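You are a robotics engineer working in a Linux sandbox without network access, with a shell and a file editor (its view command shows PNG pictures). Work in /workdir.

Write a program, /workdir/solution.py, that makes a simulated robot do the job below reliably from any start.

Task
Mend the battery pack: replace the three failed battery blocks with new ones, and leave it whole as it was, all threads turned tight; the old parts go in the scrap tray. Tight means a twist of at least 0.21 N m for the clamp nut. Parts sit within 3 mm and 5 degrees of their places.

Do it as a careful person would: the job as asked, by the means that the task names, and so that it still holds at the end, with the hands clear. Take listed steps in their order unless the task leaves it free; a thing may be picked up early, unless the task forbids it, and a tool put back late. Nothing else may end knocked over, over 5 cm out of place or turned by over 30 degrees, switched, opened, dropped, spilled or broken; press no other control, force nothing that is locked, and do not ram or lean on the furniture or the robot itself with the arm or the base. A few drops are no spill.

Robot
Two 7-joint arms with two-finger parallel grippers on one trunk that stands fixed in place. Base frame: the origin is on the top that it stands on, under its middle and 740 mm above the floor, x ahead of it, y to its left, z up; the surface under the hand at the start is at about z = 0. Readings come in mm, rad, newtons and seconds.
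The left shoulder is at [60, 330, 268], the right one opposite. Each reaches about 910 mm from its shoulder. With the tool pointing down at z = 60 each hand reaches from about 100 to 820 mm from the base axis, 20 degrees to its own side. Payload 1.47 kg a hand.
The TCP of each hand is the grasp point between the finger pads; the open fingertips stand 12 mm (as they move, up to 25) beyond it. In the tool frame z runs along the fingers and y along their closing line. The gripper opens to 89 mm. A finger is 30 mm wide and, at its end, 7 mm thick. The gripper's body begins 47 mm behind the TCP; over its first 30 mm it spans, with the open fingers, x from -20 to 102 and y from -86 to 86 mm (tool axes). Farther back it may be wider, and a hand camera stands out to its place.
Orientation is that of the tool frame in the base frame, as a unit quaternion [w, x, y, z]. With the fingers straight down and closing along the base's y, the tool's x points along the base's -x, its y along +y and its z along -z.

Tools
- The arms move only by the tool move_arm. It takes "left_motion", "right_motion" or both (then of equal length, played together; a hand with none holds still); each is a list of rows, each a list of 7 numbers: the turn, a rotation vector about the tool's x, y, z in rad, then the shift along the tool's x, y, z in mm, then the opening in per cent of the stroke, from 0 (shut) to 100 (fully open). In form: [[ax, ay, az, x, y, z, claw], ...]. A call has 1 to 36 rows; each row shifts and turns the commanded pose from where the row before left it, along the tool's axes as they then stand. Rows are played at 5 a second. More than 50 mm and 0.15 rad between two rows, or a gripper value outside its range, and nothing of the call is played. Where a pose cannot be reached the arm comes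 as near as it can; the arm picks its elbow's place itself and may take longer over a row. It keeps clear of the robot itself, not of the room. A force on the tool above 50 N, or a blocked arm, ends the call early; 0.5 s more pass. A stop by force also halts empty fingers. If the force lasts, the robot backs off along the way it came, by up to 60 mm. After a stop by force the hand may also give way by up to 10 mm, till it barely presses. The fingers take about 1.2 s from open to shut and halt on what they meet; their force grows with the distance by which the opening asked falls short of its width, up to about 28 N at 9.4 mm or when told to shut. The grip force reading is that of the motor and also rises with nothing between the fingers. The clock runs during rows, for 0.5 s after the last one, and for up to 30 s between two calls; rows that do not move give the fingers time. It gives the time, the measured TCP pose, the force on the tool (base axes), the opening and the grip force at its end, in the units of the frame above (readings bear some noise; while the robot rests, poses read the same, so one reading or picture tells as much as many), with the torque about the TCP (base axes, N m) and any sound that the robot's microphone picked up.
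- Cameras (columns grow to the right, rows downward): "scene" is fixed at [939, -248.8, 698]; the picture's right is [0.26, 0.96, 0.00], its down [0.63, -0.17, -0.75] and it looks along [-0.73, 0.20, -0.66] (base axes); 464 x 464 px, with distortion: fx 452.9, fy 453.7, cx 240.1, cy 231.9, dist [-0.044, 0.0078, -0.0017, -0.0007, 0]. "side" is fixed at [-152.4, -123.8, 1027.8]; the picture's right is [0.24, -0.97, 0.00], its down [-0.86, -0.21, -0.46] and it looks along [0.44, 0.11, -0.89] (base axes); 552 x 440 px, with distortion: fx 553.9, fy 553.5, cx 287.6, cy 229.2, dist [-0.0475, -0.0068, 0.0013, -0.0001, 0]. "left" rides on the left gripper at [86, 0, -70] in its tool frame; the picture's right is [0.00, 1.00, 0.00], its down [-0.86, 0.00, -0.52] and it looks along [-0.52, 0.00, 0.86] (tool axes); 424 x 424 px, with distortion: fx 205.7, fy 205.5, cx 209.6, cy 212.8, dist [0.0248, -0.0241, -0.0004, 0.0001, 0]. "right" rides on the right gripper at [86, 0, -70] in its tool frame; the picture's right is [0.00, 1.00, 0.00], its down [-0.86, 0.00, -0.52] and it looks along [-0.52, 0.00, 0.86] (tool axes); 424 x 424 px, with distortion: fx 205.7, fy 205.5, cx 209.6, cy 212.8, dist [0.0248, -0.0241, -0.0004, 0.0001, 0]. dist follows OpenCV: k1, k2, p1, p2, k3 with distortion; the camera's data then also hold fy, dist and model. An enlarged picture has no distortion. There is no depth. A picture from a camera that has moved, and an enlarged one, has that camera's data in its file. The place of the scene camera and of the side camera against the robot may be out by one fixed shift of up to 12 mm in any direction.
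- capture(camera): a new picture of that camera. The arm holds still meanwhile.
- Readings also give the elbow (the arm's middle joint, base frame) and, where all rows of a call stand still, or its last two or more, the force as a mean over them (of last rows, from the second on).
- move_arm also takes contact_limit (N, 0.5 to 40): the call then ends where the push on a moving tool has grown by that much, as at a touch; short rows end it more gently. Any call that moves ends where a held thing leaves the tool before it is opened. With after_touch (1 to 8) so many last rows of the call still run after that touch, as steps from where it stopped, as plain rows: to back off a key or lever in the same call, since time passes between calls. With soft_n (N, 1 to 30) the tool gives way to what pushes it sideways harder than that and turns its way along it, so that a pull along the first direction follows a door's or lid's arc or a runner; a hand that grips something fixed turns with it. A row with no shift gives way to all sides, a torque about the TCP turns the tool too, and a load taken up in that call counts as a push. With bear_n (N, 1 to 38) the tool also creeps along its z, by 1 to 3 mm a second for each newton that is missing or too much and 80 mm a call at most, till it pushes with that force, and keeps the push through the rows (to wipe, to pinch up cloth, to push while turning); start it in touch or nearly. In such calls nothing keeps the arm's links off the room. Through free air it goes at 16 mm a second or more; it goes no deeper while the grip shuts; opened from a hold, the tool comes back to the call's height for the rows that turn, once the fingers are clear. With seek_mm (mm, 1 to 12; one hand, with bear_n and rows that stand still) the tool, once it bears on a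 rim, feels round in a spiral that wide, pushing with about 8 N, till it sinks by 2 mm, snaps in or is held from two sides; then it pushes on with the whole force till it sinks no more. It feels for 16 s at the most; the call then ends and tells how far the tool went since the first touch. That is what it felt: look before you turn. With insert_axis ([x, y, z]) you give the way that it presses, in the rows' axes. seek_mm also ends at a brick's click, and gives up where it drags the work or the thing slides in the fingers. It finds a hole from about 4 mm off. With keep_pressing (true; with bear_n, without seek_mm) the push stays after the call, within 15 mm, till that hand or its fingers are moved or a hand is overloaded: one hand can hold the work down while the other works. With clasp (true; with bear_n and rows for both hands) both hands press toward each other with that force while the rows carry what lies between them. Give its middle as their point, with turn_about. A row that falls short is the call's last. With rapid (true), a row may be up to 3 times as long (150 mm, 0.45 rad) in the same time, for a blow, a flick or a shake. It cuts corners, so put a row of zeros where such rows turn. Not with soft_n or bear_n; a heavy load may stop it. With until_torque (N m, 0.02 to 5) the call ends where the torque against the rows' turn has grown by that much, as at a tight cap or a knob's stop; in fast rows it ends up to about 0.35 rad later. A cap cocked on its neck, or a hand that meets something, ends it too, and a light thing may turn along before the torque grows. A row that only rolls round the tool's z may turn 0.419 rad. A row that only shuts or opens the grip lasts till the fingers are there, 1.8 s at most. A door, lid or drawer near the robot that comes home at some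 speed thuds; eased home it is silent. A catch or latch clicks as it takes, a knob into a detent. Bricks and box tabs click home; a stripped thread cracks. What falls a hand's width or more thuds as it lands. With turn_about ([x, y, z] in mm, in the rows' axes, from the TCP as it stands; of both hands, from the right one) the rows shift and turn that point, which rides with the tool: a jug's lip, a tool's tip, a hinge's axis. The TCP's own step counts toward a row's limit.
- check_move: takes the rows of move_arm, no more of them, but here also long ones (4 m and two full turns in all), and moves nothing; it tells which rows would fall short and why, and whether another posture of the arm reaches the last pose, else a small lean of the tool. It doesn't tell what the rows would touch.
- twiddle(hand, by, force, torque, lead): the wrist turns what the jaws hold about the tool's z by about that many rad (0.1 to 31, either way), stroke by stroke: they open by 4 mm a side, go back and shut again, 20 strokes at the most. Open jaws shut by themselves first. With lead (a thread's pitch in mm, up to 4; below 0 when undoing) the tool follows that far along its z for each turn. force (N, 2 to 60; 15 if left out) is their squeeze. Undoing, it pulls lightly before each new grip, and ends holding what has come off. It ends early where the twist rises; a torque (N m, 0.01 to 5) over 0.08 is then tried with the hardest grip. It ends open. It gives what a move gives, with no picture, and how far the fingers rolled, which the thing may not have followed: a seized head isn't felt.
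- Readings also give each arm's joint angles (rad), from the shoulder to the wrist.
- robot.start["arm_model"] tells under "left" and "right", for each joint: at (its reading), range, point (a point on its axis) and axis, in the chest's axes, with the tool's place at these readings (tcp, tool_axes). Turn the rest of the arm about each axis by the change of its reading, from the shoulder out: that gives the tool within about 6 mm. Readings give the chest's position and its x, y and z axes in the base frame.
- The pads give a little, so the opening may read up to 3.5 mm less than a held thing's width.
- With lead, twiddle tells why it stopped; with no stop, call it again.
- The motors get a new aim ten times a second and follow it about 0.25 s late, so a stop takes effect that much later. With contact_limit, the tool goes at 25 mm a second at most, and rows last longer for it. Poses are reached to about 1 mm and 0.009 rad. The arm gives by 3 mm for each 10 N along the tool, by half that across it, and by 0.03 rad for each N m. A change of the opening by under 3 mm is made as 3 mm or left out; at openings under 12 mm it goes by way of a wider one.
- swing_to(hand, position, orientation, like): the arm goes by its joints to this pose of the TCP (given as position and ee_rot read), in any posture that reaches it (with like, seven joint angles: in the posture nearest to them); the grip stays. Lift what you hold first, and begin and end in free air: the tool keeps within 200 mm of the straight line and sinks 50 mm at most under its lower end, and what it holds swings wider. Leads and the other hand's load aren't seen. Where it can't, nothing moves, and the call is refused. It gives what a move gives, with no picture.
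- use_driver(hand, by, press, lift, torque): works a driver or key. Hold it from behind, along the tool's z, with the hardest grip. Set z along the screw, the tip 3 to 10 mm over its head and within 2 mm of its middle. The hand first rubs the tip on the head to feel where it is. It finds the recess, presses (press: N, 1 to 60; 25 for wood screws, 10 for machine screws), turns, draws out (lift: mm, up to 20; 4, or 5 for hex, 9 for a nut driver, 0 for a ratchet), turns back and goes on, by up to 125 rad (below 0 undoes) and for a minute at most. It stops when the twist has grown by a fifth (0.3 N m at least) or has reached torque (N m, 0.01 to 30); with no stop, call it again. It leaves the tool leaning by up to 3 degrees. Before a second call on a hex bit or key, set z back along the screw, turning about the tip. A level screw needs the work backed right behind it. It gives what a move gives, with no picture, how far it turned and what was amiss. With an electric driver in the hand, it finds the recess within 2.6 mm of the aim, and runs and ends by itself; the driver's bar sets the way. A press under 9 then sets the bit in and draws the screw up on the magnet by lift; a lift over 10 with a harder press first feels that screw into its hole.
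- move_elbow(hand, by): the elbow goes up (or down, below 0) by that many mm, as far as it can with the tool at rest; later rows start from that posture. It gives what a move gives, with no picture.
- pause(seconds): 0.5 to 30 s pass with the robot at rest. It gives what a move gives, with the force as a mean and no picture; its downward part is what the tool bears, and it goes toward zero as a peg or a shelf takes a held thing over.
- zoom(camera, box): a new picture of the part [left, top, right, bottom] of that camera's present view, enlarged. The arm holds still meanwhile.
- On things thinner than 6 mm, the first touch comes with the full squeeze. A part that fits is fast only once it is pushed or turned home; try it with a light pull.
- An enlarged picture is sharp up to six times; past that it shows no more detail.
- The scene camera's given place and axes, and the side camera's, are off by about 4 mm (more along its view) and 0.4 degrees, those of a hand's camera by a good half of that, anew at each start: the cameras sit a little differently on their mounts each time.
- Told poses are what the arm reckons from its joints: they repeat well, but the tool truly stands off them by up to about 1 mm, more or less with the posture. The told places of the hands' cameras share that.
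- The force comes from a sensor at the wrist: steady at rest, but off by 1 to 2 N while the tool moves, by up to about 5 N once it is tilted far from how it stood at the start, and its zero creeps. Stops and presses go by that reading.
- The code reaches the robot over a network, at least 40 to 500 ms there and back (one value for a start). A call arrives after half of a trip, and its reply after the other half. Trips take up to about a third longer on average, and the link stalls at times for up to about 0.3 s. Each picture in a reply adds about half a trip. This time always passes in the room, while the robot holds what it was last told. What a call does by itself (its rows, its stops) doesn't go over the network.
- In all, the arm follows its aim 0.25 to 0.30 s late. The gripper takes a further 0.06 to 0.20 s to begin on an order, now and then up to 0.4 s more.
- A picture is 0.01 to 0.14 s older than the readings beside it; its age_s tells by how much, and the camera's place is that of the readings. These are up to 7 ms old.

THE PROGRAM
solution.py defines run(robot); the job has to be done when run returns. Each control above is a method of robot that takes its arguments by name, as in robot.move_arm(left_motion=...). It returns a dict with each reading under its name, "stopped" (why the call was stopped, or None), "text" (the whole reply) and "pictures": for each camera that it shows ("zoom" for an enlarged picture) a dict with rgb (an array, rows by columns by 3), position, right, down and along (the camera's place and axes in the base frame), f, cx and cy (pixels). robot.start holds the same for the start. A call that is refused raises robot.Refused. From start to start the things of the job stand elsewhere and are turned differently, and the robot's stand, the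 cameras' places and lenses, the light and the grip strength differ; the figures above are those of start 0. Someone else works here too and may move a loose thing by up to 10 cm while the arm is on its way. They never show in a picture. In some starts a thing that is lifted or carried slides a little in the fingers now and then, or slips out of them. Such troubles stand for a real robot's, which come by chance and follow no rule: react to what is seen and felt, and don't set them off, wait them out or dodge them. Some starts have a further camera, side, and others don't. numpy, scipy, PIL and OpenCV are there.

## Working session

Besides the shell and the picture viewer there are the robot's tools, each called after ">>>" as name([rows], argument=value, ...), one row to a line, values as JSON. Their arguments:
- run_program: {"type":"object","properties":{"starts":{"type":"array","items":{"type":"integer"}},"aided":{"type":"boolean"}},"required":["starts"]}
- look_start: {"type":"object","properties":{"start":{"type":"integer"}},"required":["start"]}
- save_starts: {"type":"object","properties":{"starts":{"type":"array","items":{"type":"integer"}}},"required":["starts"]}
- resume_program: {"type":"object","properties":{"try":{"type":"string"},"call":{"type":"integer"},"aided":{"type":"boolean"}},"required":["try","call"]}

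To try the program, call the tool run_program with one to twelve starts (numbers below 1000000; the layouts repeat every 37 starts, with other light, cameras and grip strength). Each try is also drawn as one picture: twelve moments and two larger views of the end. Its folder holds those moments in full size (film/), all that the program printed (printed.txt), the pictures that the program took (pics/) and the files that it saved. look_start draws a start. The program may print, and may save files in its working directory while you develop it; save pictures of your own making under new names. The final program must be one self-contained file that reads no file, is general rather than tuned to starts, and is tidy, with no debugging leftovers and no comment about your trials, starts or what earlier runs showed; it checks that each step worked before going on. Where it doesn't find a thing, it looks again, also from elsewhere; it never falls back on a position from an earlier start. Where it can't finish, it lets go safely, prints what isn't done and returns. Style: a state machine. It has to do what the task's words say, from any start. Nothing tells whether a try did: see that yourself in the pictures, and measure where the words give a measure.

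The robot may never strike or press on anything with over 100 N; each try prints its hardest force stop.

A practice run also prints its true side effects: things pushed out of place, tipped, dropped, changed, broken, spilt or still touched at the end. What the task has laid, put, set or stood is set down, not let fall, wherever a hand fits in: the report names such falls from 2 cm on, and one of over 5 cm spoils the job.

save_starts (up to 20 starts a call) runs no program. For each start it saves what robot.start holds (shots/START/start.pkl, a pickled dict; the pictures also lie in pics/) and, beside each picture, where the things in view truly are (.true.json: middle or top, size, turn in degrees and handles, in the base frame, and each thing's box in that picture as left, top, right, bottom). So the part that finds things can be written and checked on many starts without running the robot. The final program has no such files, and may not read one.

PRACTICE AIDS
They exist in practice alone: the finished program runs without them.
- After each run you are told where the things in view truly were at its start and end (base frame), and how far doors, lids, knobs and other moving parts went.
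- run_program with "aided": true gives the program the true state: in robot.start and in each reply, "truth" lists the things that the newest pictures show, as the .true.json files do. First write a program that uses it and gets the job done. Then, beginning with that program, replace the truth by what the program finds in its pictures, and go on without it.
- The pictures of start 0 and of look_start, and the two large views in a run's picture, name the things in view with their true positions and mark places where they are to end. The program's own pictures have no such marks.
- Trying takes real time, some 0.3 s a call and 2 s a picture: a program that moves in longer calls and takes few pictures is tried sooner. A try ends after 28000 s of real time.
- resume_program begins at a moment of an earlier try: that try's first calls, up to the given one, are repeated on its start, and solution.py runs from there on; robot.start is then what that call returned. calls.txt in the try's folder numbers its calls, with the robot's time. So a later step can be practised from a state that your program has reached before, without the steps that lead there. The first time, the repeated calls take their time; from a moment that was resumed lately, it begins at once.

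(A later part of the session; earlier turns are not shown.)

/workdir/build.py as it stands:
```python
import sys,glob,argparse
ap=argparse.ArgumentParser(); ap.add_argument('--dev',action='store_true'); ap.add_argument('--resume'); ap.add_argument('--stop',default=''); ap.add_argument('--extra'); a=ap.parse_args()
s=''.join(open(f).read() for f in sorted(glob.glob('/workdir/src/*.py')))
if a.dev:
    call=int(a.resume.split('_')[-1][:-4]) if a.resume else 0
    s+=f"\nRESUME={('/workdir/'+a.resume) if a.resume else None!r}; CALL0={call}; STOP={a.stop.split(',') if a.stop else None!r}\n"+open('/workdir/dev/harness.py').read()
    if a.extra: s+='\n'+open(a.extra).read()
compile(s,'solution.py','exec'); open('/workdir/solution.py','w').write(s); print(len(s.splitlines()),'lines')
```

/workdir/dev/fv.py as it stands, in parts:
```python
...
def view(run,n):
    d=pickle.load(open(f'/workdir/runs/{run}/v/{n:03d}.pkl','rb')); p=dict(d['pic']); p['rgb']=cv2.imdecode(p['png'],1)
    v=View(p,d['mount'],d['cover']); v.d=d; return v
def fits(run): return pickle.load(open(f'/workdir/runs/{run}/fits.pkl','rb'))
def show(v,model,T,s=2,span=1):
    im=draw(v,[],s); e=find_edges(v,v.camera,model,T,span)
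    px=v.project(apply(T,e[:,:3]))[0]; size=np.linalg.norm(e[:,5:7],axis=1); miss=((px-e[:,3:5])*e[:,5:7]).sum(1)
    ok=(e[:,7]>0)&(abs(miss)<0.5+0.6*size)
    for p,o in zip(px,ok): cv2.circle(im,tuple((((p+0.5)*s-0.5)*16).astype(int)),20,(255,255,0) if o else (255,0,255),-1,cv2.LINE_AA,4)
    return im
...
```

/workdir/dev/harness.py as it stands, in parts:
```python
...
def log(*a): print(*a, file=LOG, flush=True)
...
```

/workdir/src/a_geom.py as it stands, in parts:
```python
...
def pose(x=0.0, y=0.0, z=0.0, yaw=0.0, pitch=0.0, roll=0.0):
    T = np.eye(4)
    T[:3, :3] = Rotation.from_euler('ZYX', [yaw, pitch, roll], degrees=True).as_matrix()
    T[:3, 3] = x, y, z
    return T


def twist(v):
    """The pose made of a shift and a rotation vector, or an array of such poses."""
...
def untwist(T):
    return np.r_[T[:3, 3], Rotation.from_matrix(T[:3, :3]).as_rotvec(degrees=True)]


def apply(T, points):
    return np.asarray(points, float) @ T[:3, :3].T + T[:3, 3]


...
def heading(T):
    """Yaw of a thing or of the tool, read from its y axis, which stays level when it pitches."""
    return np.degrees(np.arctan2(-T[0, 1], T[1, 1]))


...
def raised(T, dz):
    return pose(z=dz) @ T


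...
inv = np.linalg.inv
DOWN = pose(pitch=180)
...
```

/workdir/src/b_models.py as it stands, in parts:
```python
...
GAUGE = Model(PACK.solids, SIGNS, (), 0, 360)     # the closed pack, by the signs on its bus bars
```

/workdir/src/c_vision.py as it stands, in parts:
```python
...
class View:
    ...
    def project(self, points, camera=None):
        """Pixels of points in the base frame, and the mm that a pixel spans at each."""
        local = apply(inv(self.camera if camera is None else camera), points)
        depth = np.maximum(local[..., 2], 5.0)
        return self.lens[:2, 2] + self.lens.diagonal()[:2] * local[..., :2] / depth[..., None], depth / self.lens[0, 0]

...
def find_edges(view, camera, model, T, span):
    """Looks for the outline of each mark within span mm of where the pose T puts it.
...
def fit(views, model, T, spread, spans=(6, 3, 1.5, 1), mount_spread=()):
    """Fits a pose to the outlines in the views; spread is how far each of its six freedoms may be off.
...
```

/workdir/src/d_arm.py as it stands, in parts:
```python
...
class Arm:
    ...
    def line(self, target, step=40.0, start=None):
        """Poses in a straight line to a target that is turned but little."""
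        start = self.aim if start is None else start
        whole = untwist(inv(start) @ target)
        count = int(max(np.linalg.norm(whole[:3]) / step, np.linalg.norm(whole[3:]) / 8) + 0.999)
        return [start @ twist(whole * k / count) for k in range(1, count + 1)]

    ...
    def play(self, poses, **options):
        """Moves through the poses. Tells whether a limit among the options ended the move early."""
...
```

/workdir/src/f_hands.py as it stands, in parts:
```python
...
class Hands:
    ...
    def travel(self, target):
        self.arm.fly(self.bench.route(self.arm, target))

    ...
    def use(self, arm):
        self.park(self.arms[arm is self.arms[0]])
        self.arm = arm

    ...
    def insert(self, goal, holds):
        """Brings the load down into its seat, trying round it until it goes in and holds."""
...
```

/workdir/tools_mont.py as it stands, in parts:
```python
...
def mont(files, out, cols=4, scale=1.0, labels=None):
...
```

```bash
cd /workdir && cat > dev/c1.py <<'EOF'
import sys; sys.path.insert(0,'/workdir/dev')
from fv import *
run=sys.argv[1]; ims=[]
F=[f for f in fits(run) if f['model']=='GAUGE' and len(f['views'])>1]
for f in F:
    vs=[view(run,n) for n in f['views']]
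    g=[x for x in fits(run) if x['views']==f['views'][:1]][0]
    T,rough,_=fit(vs[:1],GAUGE,g['prior'],g['spread'],*g['args'])
    for v in vs: v.camera=v.told@rough
    T,fine,q=fit(vs,GAUGE,T,f['spread'],*f['args'])
    print(untwist(T),untwist(rough@fine),q)
    for v in vs:
        v.camera=v.told@rough@fine; ims.append(show(v,GAUGE,T,1))
        e=find_edges(v,v.camera,GAUGE,T,1.5); px=v.project(apply(T,e[:,:3]))[0]; miss=((px-e[:,3:5])*e[:,5:7]).sum(1); print('  ',v.lens[0,0],len(e),np.abs(miss).mean(),v.d['tool'][:3,3],heading(v.d['tool']))
mont(ims,'tmp/m.png',5,1)
EOF
python dev/c1.py 021_start1; grep -n "def measure_load" -A22 old/src_v1/*.py | cut -d- -f3-; grep -h "HELD\|measure_load" runs/01[1-5]*/log.txt | head -50 | cut -c1-200
```

```text
[365.15  40.28   0.    -0.01  -0.02  -0.42] [ 1.55 -0.92  7.13  0.13  0.13  0.21] 0.7429477591763546
   241.6 48 1.468872531761119 [357.6  35.2 289.6] 0.22780044057015708
   273.8 59 0.33493824624822494 [357.3 -24.7 209. ] -5.043795745675984
   312.4 78 0.1871509165077802 [356.8  35.8 199.5] 85.3799524820956
   286.7 71 0.24577701679525593 [357.8  95.9 209.7] -177.9371167394113
   312.2 82 0.3589054611264671 [357.3  36.2 199.4] -94.62007521062453
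[364.54  40.56   0.    -0.1   -0.06  -0.03] [-0.57  0.11 -1.77 -0.08 -0.07 -0.08] 0.9321375208971702
   241.6 48 0.7787228066265 [363.9  40.3 288.9] 5.50204332834932
   265.9 58 0.33860941849426757 [364.6 100.3 209.8] 9.641493736309704
   294.0 72 0.19287224882592324 [365.1  39.4 199.9] -79.44951404890952
   271.4 64 0.19035341461102145 [364.4 -19.4 209.7] -174.7273502906646
   296.7 74 0.184505156870985 [364.7  39.6 199.9] 100.55033128381429
old/src_v1/f_job.py:168:    def measure_load(self):
        """Sees how the load sits in the fingers, in which it may have slid or tipped."""
        arm = self.arm
        model, pads = arm.load.model, pose(z=arm.load.model.grasp.height - 15)
        view = arm.look(apply(arm.pose @ arm.held, corners(model)), hide_load=False)
        model = model._replace(marks=placed(model.marks, inv(pads)))
        fits = [fit([view], model, raised(arm.pose @ arm.held @ pads, -drop), IN_HAND, (4, 2, 1, 1))
                for drop in (0, 4, 8, 12)]
        T, _, quality = fits[np.argmax([result[2] - 0.02 * k for k, result in enumerate(fits)])]
        if quality > GOOD_FIT:
            arm.held = inv(arm.pose) @ T @ inv(pads)

    # -- placing

    def let_go(self, place, height, opening):
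        arm, part = self.arm, self.arm.load
        arm.load, part.place, part.pose = None, place, levelled(arm.pose @ arm.held, height)
        arm.set_fingers(opening)

    def bring_over(self, spots):
        """Carries the load over the first of the spots that the arm gets to, and gives that spot."""
        for spot in islice(spots, 30):
            if self.can_go(spot @ inv(self.arm.held)):
   FIT measure_load v16 NUT q0.53 d[ 1.29 -0.09  2.04  0.   -0.2  -0.  ] err[0.7  2.04 1.03] dyaw0.0 tilt1 
   FIT measure_load v16 NUT q0.07 d[-1.84 -0.01 -1.51  0.   -0.7  -0.  ] err[ 0.87  5.3  -7.52] dyaw0.0 tilt1 
   FIT measure_load v16 NUT q0.08 d[-0.39  0.02 -0.49 -0.   -0.08  0.  ] err[  0.86   3.69 -11.5 ] dyaw0.0 tilt1 
   FIT measure_load v16 NUT q0.09 d[ 0.52 -0.04  0.61  0.    0.12 -0.  ] err[  0.78   2.72 -15.4 ] dyaw0.0 tilt1 
   HELD [ 1.05 -0.08 36.56  0.41  0.36  0.  ] change [ 1.29 -0.09  2.04  0.   -0.2  -0.  ]
   FIT measure_load v19 NUT q0.62 d[ 0.77 -0.07  1.27  0.    0.01 -0.  ] err[-1.21 -0.05  0.3 ] dyaw0.0 tilt1 
   FIT measure_load v19 NUT q0.06 d[-0.95  0.02 -0.76 -0.   -0.36  0.  ] err[-3.02  0.12 -6.73] dyaw0.0 tilt1 
   FIT measure_load v19 NUT q0.11 d[ 0.41 -0.    0.32  0.    0.16 -0.  ] err[ -1.53   0.03 -10.65] dyaw0.0 tilt1 
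   FIT measure_load v19 NUT q0.15 d[-1.25 -0.05 -1.29  0.   -0.28 -0.  ] err[ -3.3    0.07 -17.26] dyaw0.0 tilt1 
   HELD [ 0.41 -0.06 36.9   0.47  0.45  0.  ] change [ 0.77 -0.07  1.27  0.    0.01 -0.  ]
   FIT measure_load v23 CLAMP_BAR q0.39 d[ 0.13 -0.15  0.29  0.   -0.21  0.1 ] err[ 0.25 -0.01  0.28] dyaw0.1 tilt0 
   FIT measure_load v23 CLAMP_BAR q0.43 d[-0.32 -0.15  1.    0.   -0.41  0.18] err[ 0.25 -0.49 -4.01] dyaw0.2 tilt0 
   FIT measure_load v23 CLAMP_BAR q0.16 d[-0.91  0.02  0.48 -0.   -0.47 -0.01] err[ 0.08 -1.1  -9.53] dyaw-0.0 tilt0 
   FIT measure_load v23 CLAMP_BAR q0.10 d[-1.56  0.14  0.41 -0.   -0.07 -0.07] err[ -0.04  -1.67 -14.6 ] dyaw-0.1 tilt0 
   FIT measure_load v27 RED_BAR q0.92 d[-0.17 -0.42  0.82  0.01  0.39 -0.23] err[ 0.1  -0.36  0.54] dyaw-0.1 tilt0 
   FIT measure_load v27 RED_BAR q0.83 d[-0.04 -0.42  4.74  0.01 -0.06 -0.23] err[ 0.1  -0.33 -0.54] dyaw-0.1 tilt0 
   FIT measure_load v27 RED_BAR q0.35 d[-0.1  -0.08  0.64  0.    0.53  0.04] err[-0.24 -0.26 -9.64] dyaw0.2 tilt0 
   FIT measure_load v27 RED_BAR q0.23 d[-0.64 -0.07 -1.07  0.    2.75  0.06] err[ -0.25  -0.34 -16.37] dyaw0.2 tilt0 
   HELD [-0.18 -0.42 27.66 -0.17  0.55  0.23] change [-0.17 -0.42  0.82  0.01  0.39 -0.23]
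   FIT measure_load v31 BLACK_BAR q0.88 d[-0.01 -0.69  0.42  0.01  0.14  0.19] err[ 0.41 -0.56  0.29] dyaw-0.1 tilt0 
   FIT measure_load v31 BLACK_BAR q0.15 d[-0.26 -0.6   0.29  0.01  0.2   0.29] err[ 0.32 -0.79 -4.85] dyaw-0.0 tilt0 
   FIT measure_load v31 BLACK_BAR q0.10 d[-0.7  -0.47  0.28  0.01  0.13  0.4 ] err[ 0.18 -1.24 -9.86] dyaw0.1 tilt0 
   FIT measure_load v31 BLACK_BAR q0.13 d[ 0.94 -0.45  0.26  0.01  0.3   0.39] err[  0.17   0.43 -14.88] dyaw0.1 tilt0 
   HELD [ 0.78 -0.69 28.31  0.15  0.14 -0.19] change [-0.01 -0.69  0.42  0.01  0.14  0.19]
   FIT measure_load v16 NUT q0.66 d[-1.14  0.31 -0.18 -0.01 -0.95 -0.  ] err[-0.69 -0.28 -0.92] dyaw0.0 tilt0 
   FIT measure_load v16 NUT q0.60 d[ 0.79  0.2   3.13 -0.01 -1.43 -0.  ] err[-0.47 -2.07 -2.61] dyaw0.0 tilt0 
   FIT measure_load v16 NUT q0.20 d[ 3.12  0.09  2.64 -0.    1.25 -0.  ] err[ 0.   -5.06 -8.1 ] dyaw0.0 tilt0 
   FIT measure_load v16 NUT q0.07 d[-0.45 -0.03 -0.32  0.   -0.16  0.  ] err[ -0.86  -1.22 -16.05] dyaw0.0 tilt0 
   HELD [-0.03  0.31 38.21 -0.06 -1.04  0.  ] change [-1.14  0.31 -0.18 -0.01 -0.95 -0.  ]
   FIT measure_load v19 NUT q0.51 d[-1.57  0.24  0.23 -0.01 -1.72 -0.  ] err[-0.29  0.7  -1.2 ] dyaw0.0 tilt2 
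   FIT measure_load v19 NUT q0.29 d[ 0.48 -0.03  3.05 -0.   -1.59 -0.  ] err[ 1.8   0.92 -3.37] dyaw0.0 tilt2 
   FIT measure_load v19 NUT q0.23 d[ 2.72  0.15  2.34 -0.01  1.09 -0.  ] err[ 4.63  1.79 -9.08] dyaw0.0 tilt2 
   FIT measure_load v19 NUT q0.07 d[ 0.45 -0.04  0.46  0.    0.14 -0.  ] err[  2.22   1.01 -15.96] dyaw0.0 tilt2 
   HELD [-0.37  0.24 38.09  0.03 -1.95  0.  ] change [-1.57  0.24  0.23 -0.01 -1.72 -0.  ]
   FIT measure_load v16 NUT q0.55 d[-0.05  0.11 -0.29 -0.   -1.59  0.  ] err[ 1.12 -1.2  -1.09] dyaw0.0 tilt0 
   FIT measure_load v16 NUT q0.55 d[-0.01  0.1   4.65 -0.   -1.6   0.  ] err[ 1.14 -1.22 -1.15] dyaw0.0 tilt0 
   HELD [-0.62  0.11 38.35  0.   -1.6  -0.  ] change [ 0.62  0.11 -0.35 -0.   -1.6   0.  ]
   FIT measure_load v19 NUT q0.45 d[-0.04 -0.15  0.62 -0.   -1.64  0.  ] err[-0.85  2.55 -1.88] dyaw0.0 tilt0 
   FIT measure_load v19 NUT q0.45 d[ 0.   -0.13  5.48 -0.   -1.63  0.  ] err[-0.86  2.61 -2.01] dyaw0.0 tilt0 
   FIT measure_load v20 NUT q0.64 d[-0.05  0.07 -0.57  0.   -1.66 -0.  ] err[-0.11  2.27 -1.07] dyaw0.0 tilt0 
   FIT measure_load v20 NUT q0.56 d[-0.02  0.06  4.36  0.   -1.76 -0.  ] err[-0.09  2.32 -1.14] dyaw0.0 tilt0 
   HELD [-0.61  0.07 38.56 -0.   -1.66  0.  ] change [ 0.61  0.07 -0.56  0.   -1.66 -0.  ]
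   FIT measure_load v23 CLAMP_BAR q0.60 d[ 0.    0.04  0.43 -0.   -0.18 -0.  ] err[ 0.81 -0.48  0.43] dyaw-0.3 tilt0 
   FIT measure_load v23 CLAMP_BAR q0.55 d[-0.   -0.01 -0.33 -0.    0.67  0.01] err[ 0.86 -0.6  -5.33] dyaw-0.3 tilt0 
   HELD [-0.41  0.04 34.07 -0.08 -0.26  0.  ] change [ 0.06  0.04  0.43 -0.   -0.18 -0.  ]
   FIT measure_load v24 CLAMP_BAR q0.90 d[-0.    0.15 -0.13  0.    0.14 -0.13] err[ 0.67 -0.51  0.2 ] dyaw-0.4 tilt0 
   FIT measure_load v24 CLAMP_BAR q0.59 d[-0.    0.01 -0.87  0.    0.82 -0.01] err[ 0.78 -0.64 -5.54] dyaw-0.3 tilt0 
   FIT measure_load v24 CLAMP_BAR q0.47 d[ 0.   -0.1   1.15 -0.   -0.25  0.08] err[ 0.93 -0.52 -8.52] dyaw-0.2 tilt0 
   HELD [-0.36  0.19 34.2  -0.08 -0.12  0.13] change [-0.05  0.15 -0.13  0.    0.14 -0.13]
   FIT measure_load v27 RED_BAR q0.90 d[-0.08  0.31  0.87  0.    0.22 -0.04] err[ 0.47 -0.08  0.88] dyaw-0.0 tilt0 
```

View /workdir/tmp/m.png

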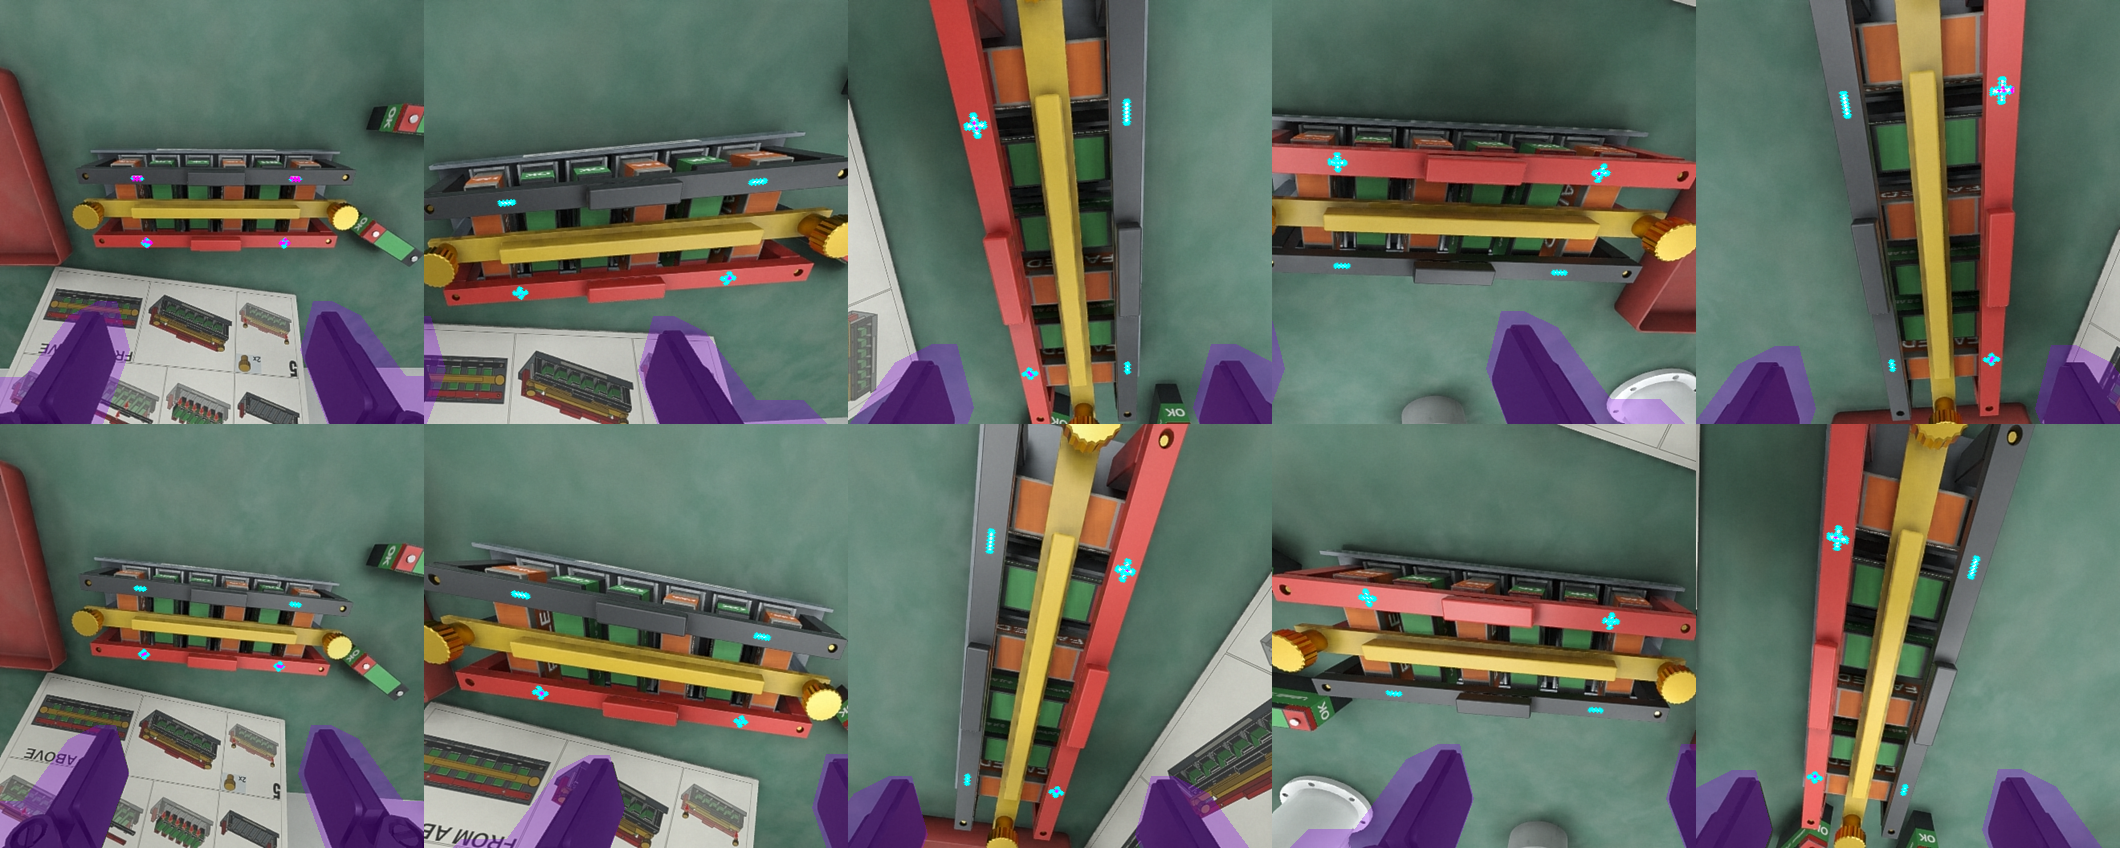

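```bash
cd /workdir && python dev/fv.py 4 1.15 021_start1:48,49,50,51,40,42,24,20 >/dev/null
```

```text
(no output)
```

View /workdir/tmp/m.png

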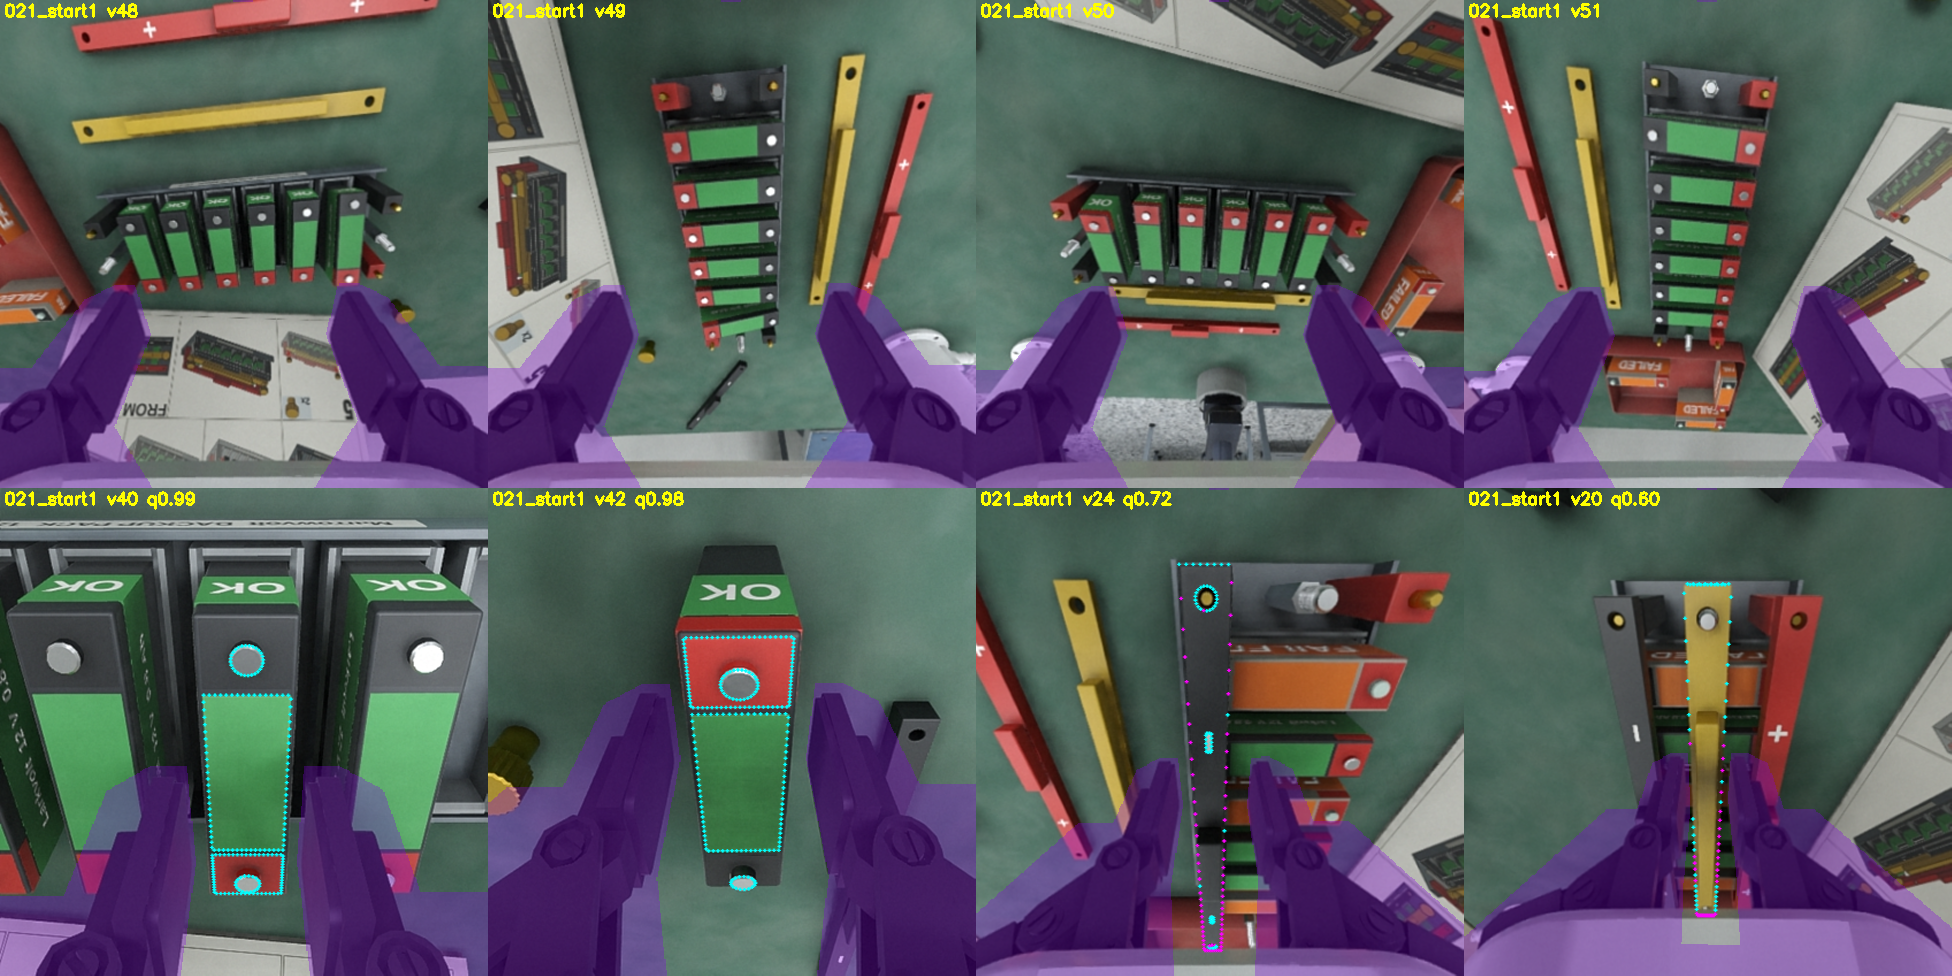

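```bash
cd /workdir && cat > dev/x4.py <<'EOF'
def experiment(job):
    arm = job.arm = job.arms[1]
    job.use(arm)
    G = pose(365, 0, 150, -90) @ DOWN
    job.travel(raised(G, 30))
    def rep(tag):
        e = untwist(inv(arm.aim) @ arm.pose); log('ERR', tag, e)
    for rnd, (dx, dy, dyaw) in enumerate(((0, 0, 0), (0, 0, 0), (0.5, 0, 0), (0, 0.5, 0.25), (0, 0, -0.25))):
        T = G @ pose(dx, dy, 0, dyaw)
        arm.play(arm.line(raised(T, 30))); rep(f'{rnd} top')
        arm.play(arm.line(raised(T, 8), 8)); rep(f'{rnd} 8')
        for z in (6, 4, 2, 0):
            arm.play(arm.line(raised(T, z), 1)); rep(f'{rnd} {z}')
    for k in range(3):
        arm.play([arm.aim] * 3); rep('still')
    for k in range(6):
        e = untwist(inv(G) @ arm.pose); log('OFF', e)
        arm.play([arm.aim @ twist(-e)]); rep('corr')
EOF
python build.py --dev --extra dev/x4.py
```

```text
1853 lines
```

>>> run_program(starts=[1], aided=true)

```text
start 1: the program ran to its end; ended at 46 s after 41 calls; force stops 0; side effects: none; picture: runs/022_start1/film.png
truly, at the start (base frame, mm): battery block middle [419.0, 282.0, 33.0], turned 151.0 degrees; battery block middle [365.0, 103.0, 39.0], turned -90.0 degrees; battery block middle [275.0, 282.0, 33.0], turned 175.0 degrees; battery block middle [365.0, 19.0, 39.0], turned -90.0 degrees; battery block middle [365.0, -23.0, 39.0], turned -90.0 degrees; battery block middle [326.0, 476.0, 33.0], turned 0.0 degrees; clamp bar middle [365.0, 40.0, 80.0], turned -90.0 degrees; red bus bar middle [403.0, 40.0, 84.0], turned -90.0 degrees; black bus bar middle [327.0, 40.0, 84.0], turned -90.0 degrees; clamp nut middle [365.0, 180.0, 91.0], turned -90.0 degrees; clamp nut middle [365.0, -100.0, 91.0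], turned -90.0 degrees; failed battery block middle [365.0, 145.0, 39.0], turned -90.0 degrees; failed battery block middle [365.0, 61.0, 39.0], turned -90.0 degrees; failed battery block middle [365.0, -65.0, 39.0], turned -90.0 degrees; scrap tray top [345.0, -290.0, 4.0], turned -90.0 degrees; battery cradle middle [365.0, 40.0, 43.0], turned -90.0 degrees
truly, at the end (base frame, mm): battery block middle [419.0, 282.0, 33.0], turned 151.0 degrees; battery block middle [365.0, 103.0, 39.0], turned -90.0 degrees; battery block middle [275.0, 282.0, 33.0], turned 175.0 degrees; battery block middle [365.0, 19.0, 39.0], turned -90.0 degrees; battery block middle [365.0, -23.0, 39.0], turned -90.0 degrees; battery block middle [326.0, 476.0, 33.0], turned 0.0 degrees; clamp bar middle [365.0, 40.0, 80.0], turned -90.0 degrees; red bus bar middle [403.0, 40.0, 84.0], turned -90.0 degrees; black bus bar middle [327.0, 40.0, 84.0], turned -90.0 degrees; clamp nut middle [365.0, 180.0, 91.0], turned -90.0 degrees; clamp nut middle [365.0, -100.0, 91.0], turned -90.0 degrees; failed battery block middle [365.0, 145.0, 39.0], turned -90.0 degrees; failed battery block middle [365.0, 61.0, 39.0], turned -90.0 degrees; failed battery block middle [365.0, -65.0, 39.0], turned -90.0 degrees; scrap tray top [345.0, -290.0, 4.0], turned -90.0 degrees; battery cradle middle [365.0, 40.0, 43.0], turned -90.0 degrees
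clock 46 calls 41
```

```bash
cd /workdir && grep -E "ERR|OFF" $(ls -d runs/* | tail -1)/log.txt
```

```text
ERR 0 top [ 0.2   0.5  -0.3  -0.16  0.32 -0.08]
ERR 0 8 [-0.    0.4   0.3  -0.16  0.32 -0.08]
ERR 0 6 [ 0.1   0.5   0.5  -0.16  0.32 -0.08]
ERR 0 4 [ 0.2   0.6   0.3  -0.16  0.32 -0.08]
ERR 0 2 [-0.    0.4   0.7  -0.16  0.16 -0.08]
ERR 0 0 [-0.2   0.3  -0.2  -0.16  0.32 -0.08]
ERR 1 top [-0.3   0.1   0.1  -0.32  0.32 -0.08]
ERR 1 8 [-0.1   0.3   0.5  -0.16  0.32 -0.08]
ERR 1 6 [-0.1   0.4   0.4  -0.16  0.32 -0.08]
ERR 1 4 [-0.2   0.4   0.3  -0.16  0.32 -0.08]
ERR 1 2 [-0.1   0.3  -0.5  -0.16  0.32 -0.08]
ERR 1 0 [-0.2   0.3   0.   -0.16  0.16 -0.08]
ERR 2 top [-0.7   0.    0.2  -0.32  0.32 -0.08]
ERR 2 8 [-0.    0.8   0.4  -0.16  0.32 -0.08]
ERR 2 6 [-0.    0.7  -0.5  -0.16  0.32 -0.08]
ERR 2 4 [-0.2   1.   -0.5  -0.16  0.32 -0.08]
ERR 2 2 [-0.2   0.7   0.   -0.16  0.32 -0.08]
ERR 2 0 [-0.2   0.6   0.   -0.16  0.16 -0.08]
ERR 3 top [-0.2   0.   -0.5  -0.32  0.32  0.15]
ERR 3 8 [ 0.3   0.2   0.   -0.24  0.24  0.15]
ERR 3 6 [ 0.1   0.4   0.   -0.16  0.32  0.15]
ERR 3 4 [-0.1   0.3   0.   -0.24  0.24  0.15]
ERR 3 2 [ 0.1   0.3  -0.7  -0.24  0.24  0.15]
ERR 3 0 [ 0.    0.2  -0.3  -0.24  0.24  0.15]
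ERR 4 top [-0.9   0.3   0.   -0.16  0.32  0.17]
ERR 4 8 [-0.7   0.6  -0.3  -0.16  0.16  0.17]
ERR 4 6 [-0.3   0.4   0.   -0.16  0.16  0.17]
ERR 4 4 [-0.2   0.6   0.   -0.16  0.16  0.17]
ERR 4 2 [-0.    0.6   0.   -0.16  0.16  0.17]
ERR 4 0 [-0.5   0.6   0.4  -0.08  0.24  0.17]
ERR still [-0.3   0.7   0.1  -0.16  0.16  0.17]
ERR still [-0.4   0.7   0.1  -0.16  0.16  0.17]
ERR still [-0.3   0.7   0.1  -0.16  0.16  0.17]
OFF [-0.3   0.7   0.1  -0.16  0.16 -0.08]
ERR corr [ 0.3   0.5   0.3  -0.32  0.32  0.09]
OFF [ 0.6  -0.2   0.2  -0.16  0.16 -0.08]
ERR corr [-0.7   0.6  -0.5  -0.24  0.24 -0.07]
OFF [-1.    0.1  -0.8   0.08 -0.08 -0.16]
ERR corr [ 0.11  0.5  -0.41 -0.16  0.16 -0.24]
OFF [ 0.8  -0.1   0.1   0.08 -0.08 -0.16]
ERR corr [-0.79  0.51 -0.2  -0.08  0.08  0.17]
OFF [-0.9   0.    0.2   0.08 -0.08  0.4 ]
ERR corr [-0.39  0.1   0.1  -0.24  0.24  0.09]
OFF [ 0.4  -0.4   0.3  -0.16  0.16 -0.08]
ERR corr [ 0.2   0.2  -0.71 -0.16  0.16 -0.07]
```

```bash
cd /workdir && awk '/=== lift_bar clamp bar call 127/,/=== scrap_block failed block call 204/' runs/021_start1/log.txt | cut -c1-200; awk '/=== undo_nut clamp nut call 28/,/=== undo_nut clamp nut call 74/' runs/021_start1/log.txt | cut -c1-170 | (head -14; echo ...; tail -22)
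```

```text
=== lift_bar clamp bar call 127 t 260
128 264.3 l travel/fly n15  p[329.7, 500.3, 380.0] y-50.4 j133 F[ 0.1 -0.2 -0.5] T0.01 w47.2
   GRIP right clamp bar pack cost0 width12.0 open23 steps0 tool[364.54  40.56 103.   -90.03] lean0 wind141
130 269.5 r travel/fly n22  p[364.4, 104.5, 120.8] y-89.8 j-28 F[ 0.2 -0.2  0.5] T-0.01 w23.2
   FIT close_in/sight v20 CLAMP_BAR q0.60 d[-0.11  1.27  0.   -0.   -0.    0.05] err[-1.74  0.45  0.  ] dyaw0.0 tilt0 
132 271.0 r travel/fly n3  p[363.3, 39.7, 132.7] y-89.9 j-36 F[-0.1 -0.1  0.1] T-0.01 w23.2
133 272.8 r advance/feel n4 [4] p[363.6, 40.0, 102.7] y-89.8 j-34 F[0.3 0.2 0.3] T-0.01 w23.2
134 274.2 r squeeze/set_fingers n1  p[363.7, 40.0, 102.5] y-89.8 j-34 F[0.2 0.1 0.3] T0.02 w12.1
135 275.6 r run/lift_bar n4  p[363.4, 40.4, 117.9] y-89.8 j-35 F[ 2.2 -0.3 -0.7] T-0.03 w12.1
136 276.7 r rise/fly n2  p[362.8, 39.9, 142.8] y-89.8 j-36 F[ 0.3  0.  -1. ] T-0.01 w12.1
=== put_aside clamp bar call 136 t 277
138 278.9 r travel/fly n5  p[244.9, 34.0, 123.6] y-90.0 j-29 F[ 0.4  0.1 -0.8] T0.0 w12.1
   BRING_OVER [245.  35.   0.  90.] tilt 0
139 283.4 r advance/feel n12 [4] p[244.9, 34.7, 34.9] y-90.0 j-19 F[-0.2  0.   0.4] T-0.02 w12.1 stopped in row 12 (right hand): touch
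140 284.7 r let_go/set_fingers n1  p[244.9, 34.3, 34.6] y-90.0 j-19 F[0.2 0.  0.1] T-0.01 w32.4
141 286.5 r rise/fly n6  p[244.5, 34.1, 107.4] y-90.0 j-27 F[0.1 0.1 0.4] T-0.01 w32.4
   FIT set_down/sight v21 CLAMP_BAR q0.90 d[-0.38  0.47  0.    0.    0.   -0.03] err[-0.66  0.87  0.  ] dyaw-0.0 tilt0 
=== lift_bar red bus bar call 142 t 286
   GRIP right red bus bar pack cost0 width16.0 open36 steps0 tool[402.54  40.54 100.5  -90.03] lean0 wind137
144 289.7 r travel/fly n7  p[402.2, 99.4, 118.4] y-90.3 j-30 F[0.1 0.  0.3] T0.0 w36.4
   FIT close_in/sight v22 RED_BAR q0.65 d[-0.19  0.17 -0.   -0.    0.    0.2 ] err[-0.63  0.35 -0.  ] dyaw0.2 tilt0 
146 292.0 r travel/fly n3  p[402.9, 40.2, 130.7] y-89.8 j-38 F[-0.1  0.5  0.1] T-0.01 w36.4
147 293.8 r advance/feel n4 [4] p[402.5, 40.3, 100.0] y-89.8 j-36 F[0.1 0.3 0.2] T0.0 w36.4
148 295.2 r squeeze/set_fingers n1  p[402.6, 40.3, 100.1] y-89.8 j-36 F[0.1 0.2 0.3] T-0.02 w16.0
149 296.6 r run/lift_bar n4  p[403.4, 40.5, 116.4] y-89.8 j-37 F[-0.1  0.3 -1.4] T-0.01 w16.0 heard: pop
150 297.7 r rise/fly n2  p[402.9, 40.3, 134.2] y-89.8 j-38 F[ 0.4 -0.2 -1.1] T-0.01 w16.0
=== put_aside red bus bar call 150 t 298
152 300.4 r travel/fly n8  p[174.3, 65.4, 118.1] y-90.2 j-17 F[-0.3  0.4 -1.1] T-0.01 w16.0
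   BRING_OVER [175.  65.   0.  90.] tilt 0
153 305.0 r advance/feel n12 [4] p[174.9, 65.2, 27.9] y-90.0 j-4 F[ 0.4  0.3 -0.5] T0.0 w16.0 stopped in row 12 (right hand): touch
154 306.5 r let_go/set_fingers n1  p[175.4, 64.8, 27.8] y-90.0 j-4 F[ 0.2 -0.   0.4] T0.0 w36.4
155 308.5 r rise/fly n7  p[174.7, 64.7, 105.8] y-90.0 j-17 F[0.2 0.3 0.2] T-0.02 w36.4
   FIT set_down/sight v23 RED_BAR q0.64 d[-0.02 -0.11 -0.   -0.   -0.   -0.12] err[ 0.05  0.27 -0.  ] dyaw-0.1 tilt0 
=== lift_bar black bus bar call 156 t 308
157 314.1 r travel/fly n23  p[330.1, -500.7, 380.5] y164.3 j-6 F[0.1 0.1 0. ] T-0.01 w36.4
   GRIP left black bus bar pack cost0 width16.0 open36 steps0 tool[326.54  40.58 100.5  -90.03] lean0 wind317
159 318.3 l travel/fly n17  p[328.4, 99.3, 106.2] y-89.8 j136 F[ 0.2 -0.2 -0.2] T0.02 w36.0
   FIT close_in/sight v24 BLACK_BAR q0.72 d[ 0.21  0.79 -0.   -0.   -0.   -0.17] err[-1.26  0.79 -0.  ] dyaw-0.2 tilt0 
161 319.8 l travel/fly n3  p[326.4, 40.1, 130.0] y-90.3 j140 F[ 0.3 -0.4 -0.3] T0.02 w36.4
162 320.6 l advance/fly n1  p[326.3, 40.8, 129.6] y-90.3 j140 F[ 0.1  0.  -0.5] T0.01 w36.0
163 322.4 l advance/feel n4 [4] p[327.3, 41.1, 99.8] y-90.3 j138 F[ 0.1 -0.2 -0.4] T0.02 w36.0
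164 323.8 l squeeze/set_fingers n1  p[326.5, 41.2, 99.9] y-90.2 j138 F[-0.7 -0.  -0.2] T0.06 w16.0
165 325.2 l run/lift_bar n4  p[326.9, 41.4, 116.1] y-90.3 j139 F[ 0.4 -0.1 -1.6] T0.01 w16.0 heard: pop
166 326.3 l rise/fly n2  p[326.7, 41.1, 133.9] y-90.3 j140 F[ 0.3 -0.3 -1.6] T0.0 w16.0
=== put_aside black bus bar call 166 t 326
168 329.9 l travel/fly n12  p[440.9, 466.0, 117.7] y-119.7 j56 F[ 0.2  0.  -1.2] T0.0 w16.0
   BRING_OVER [440. 465.   0.  60.] tilt 0
169 330.7 l advance/fly n1  p[440.2, 465.6, 117.2] y-119.6 j56 F[ 0.2 -0.2 -1.4] T0.01 w16.0
170 335.3 l advance/feel n12 [4] p[439.5, 466.4, 27.5] y-120.1 j67 F[ 0.2  0.1 -0.9] T0.01 w16.0 stopped in row 12 (left hand): touch
171 336.5 l let_go/set_fingers n1  p[440.4, 465.6, 27.2] y-120.0 j67 F[ 0.1 -0.1 -0.4] T0.0 w36.4
172 338.6 l rise/fly n7  p[439.6, 466.2, 104.5] y-120.0 j51 F[ 0.3  0.  -0.5] T0.0 w36.4
   FIT set_down/sight v25 BLACK_BAR q0.82 d[-0.17 -0.26 -0.    0.   -0.   -0.45] err[-0.53  0.81 -0.  ] dyaw-0.5 tilt0 
=== scrap_block failed block call 173 t 339
   CPU 5.1
174 346.4 l travel/fly n10  p[329.5, 500.1, 379.4] y-107.6 j70 F[ 0.4 -0.7 -0.4] T0.0 w36.4
   GRIP right failed block pack cost0 width25.0 open28.4 steps0 tool[364.48 -64.44  67.5  179.97] lean0 wind221
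176 351.6 r travel/fly n18  p[365.7, -64.9, 122.0] y-179.9 j39 F[ 0.4 -0.3  0.1] T-0.01 w28.4
   FIT close_in/sight v26 FAILED_BLOCK q0.97 d[-0.62  0.   -0.    0.   -0.    0.1 ] err[-1.14  0.56 -0.  ] dyaw0.1 tilt0 
178 352.6 r advance/fly n1  p[365.2, -65.7, 121.6] y-179.8 j39 F[ 0.3 -0.1  0.4] T-0.01 w28.4
179 355.4 r advance/feel n7 [4] p[365.1, -65.3, 67.4] y-179.8 j45 F[0.1 0.3 0.5] T0.01 w28.4
180 356.6 r squeeze/set_fingers n1  p[365.1, -65.3, 67.4] y-179.8 j45 F[0.1 0.4 0.6] T0.0 w24.8
181 358.9 r rise/fly n8  p[364.5, -65.3, 157.4] y-179.8 j37 F[ 0.5  0.2 -3.5] T0.0 w24.8
183 362.8 r travel/fly n14  p[434.7, -255.4, 155.0] y89.8 j97 F[ 0.3 -0.3 -3.2] T-0.01 w24.8
   BRING_OVER [ 434.1  -253.27    4.    -90.17] tilt 0
   FIT scrap_block/sight v27 TRAY q0.85 d[-0.14  1.14 -0.    0.    0.    0.27] err[-0.87  0.86 -0.  ] dyaw0.1 tilt0 
   SHIFT scrap tray [-0.14  1.14  0.    0.    0.    0.27]
185 363.8 r advance/fly n1  p[434.8, -255.2, 155.3] y89.8 j97 F[ 0.3  0.  -3.3] T-0.02 w24.8
186 368.2 r advance/feel n12 [4] p[435.2, -254.4, 68.7] y89.8 j102 F[-0.1  0.  -2. ] T0.01 w24.8 stopped in row 12 (right hand): touch
187 369.2 r let_go/set_fingers n1  p[435.4, -254.2, 68.7] y89.8 j103 F[ 0.   0.2 -0.5] T-0.01 w30.4
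188 370.7 r rise/fly n4  p[435.4, -254.4, 111.1] y89.8 j99 F[-0.1  0.1  0.1] T-0.01 w30.4
   FIT set_down/sight v28 FAILED_BLOCK q0.97 d[ 0.23 -0.85 -0.    0.   -0.    0.09] err[-0.56  0.72 -0.  ] dyaw-0.1 tilt0 
=== scrap_block failed block call 189 t 371
   GRIP right failed block pack cost0 width25.0 open28.4 steps0 tool[364.55  61.56  67.5  179.97] lean0 wind232
191 374.7 r travel/fly n14  p[364.8, 62.6, 109.2] y-180.0 j63 F[0.2 0.1 0.3] T0.0 w27.5
   FIT close_in/sight v29 FAILED_BLOCK q0.97 d[-0.45 -0.07 -0.    0.   -0.    0.07] err[-0.9   0.49 -0.  ] dyaw0.0 tilt0 
193 375.8 r advance/fly n1  p[364.8, 61.3, 109.4] y179.9 j63 F[0.5 0.3 0.3] T0.0 w27.5
194 378.3 r advance/feel n6 [4] p[365.0, 61.4, 67.1] y179.9 j66 F[0.2 0.2 0.3] T-0.01 w27.5
195 379.5 r squeeze/set_fingers n1  p[365.1, 61.4, 67.2] y179.9 j66 F[0.1 0.  0.4] T0.0 w24.8
196 381.6 r rise/fly n7  p[365.1, 61.5, 151.5] y179.9 j59 F[ 0.1 -0.2 -3.4] T-0.01 w24.8
198 385.1 r travel/fly n9  p[291.0, -217.7, 154.6] y-179.9 j14 F[ 0.2  0.1 -3.1] T-0.01 w24.8
   BRING_OVER [ 289.01 -219.24    4.      0.1 ] tilt 0
   FIT scrap_block/sight v30 TRAY q0.82 d[-1.42 -0.31 -0.   -0.    0.   -0.57] err[ 0.55  1.17 -0.  ] dyaw-0.5 tilt0 
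   SHIFT scrap tray [-1.42 -0.31  0.    0.    0.   -0.57]
200 387.0 r advance/fly n1  p[290.4, -218.8, 154.7] y-180.0 j13 F[ 0.1 -0.2 -3. ] T0.0 w24.8
201 391.8 r advance/feel n12 [4] p[290.0, -219.1, 65.4] y-180.0 j14 F[ 0.1  0.2 -1.9] T0.0 w24.8 stopped in row 12 (right hand): touch
202 392.8 r let_go/set_fingers n1  p[290.0, -219.1, 65.4] y-180.0 j14 F[ 0.4  0.3 -0.5] T0.0 w30.4
203 394.3 r rise/fly n4  p[290.3, -219.2, 107.4] y-180.0 j14 F[0.1 0.2 0.1] T-0.01 w30.4
   FIT set_down/sight v31 FAILED_BLOCK q0.99 d[-0.03  0.78 -0.   -0.   -0.    0.03] err[-1.15  0.68 -0.  ] dyaw0.0 tilt0 
=== scrap_block failed block call 204 t 394
=== undo_nut clamp nut call 28 t 58
   CPU 4.2
   GRIP right clamp nut pack cost0 width27.5 open47.5 steps0 tool[364.46 -99.44 113.5  179.97] lean0 wind217
30 65.5 r travel/fly n14  p[363.5, -100.1, 118.8] y-179.9 j38 F[-0.2  0.  -0.4] T0.0 w47.5
   FIT close_in/sight v16 NUT q0.75 d[-0.63 -0.54 -0.   -0.   -0.   -0.04] err[-1.17  0.02 -0.5 ] dyaw0.0 tilt0 
32 66.6 r advance/fly n1  p[363.5, -99.8, 119.4] y180.0 j38 F[ 0.  -0.1  0.1] T0.01 w47.5
33 67.5 r advance/feel n1 [4] p[363.5, -100.2, 113.5] y180.0 j38 F[0.4 0.1 0.3] T0.0 w47.5
34 69.1 r stroke/spin n5  p[363.5, -100.1, 113.5] y72.6 j144 F[0.2 0.1 0. ] T0.0 w47.5
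35 70.5 r squeeze/set_fingers n1  p[364.7, -100.3, 113.6] y72.5 j144 F[ 1.9 -0.5 -0.2] T-0.02 w27.2
36 73.7 r stroke/spin n13  p[364.4, -100.1, 114.6] y1.9 j-143 F[ 3.1  2.3 -0.1] T-0.02 w27.2
37 74.9 r stroke/set_fingers n1  p[363.8, -100.5, 114.9] y1.5 j-142 F[ 0.7  0.6 -0.1] T0.01 w36.7
38 78.1 r stroke/spin n13  p[364.2, -100.2, 114.8] y74.2 j142 F[0.3 0.  0.3] T0.01 w36.7
39 79.3 r squeeze/set_fingers n1  p[364.8, -99.9, 115.6] y74.2 j143 F[ 1.2 -0.4  0.2] T-0.03 w27.5
40 82.6 r stroke/spin n13  p[364.7, -99.9, 116.6] y1.8 j-142 F[4.7 0.1 0. ] T-0.03 w27.5
...
```

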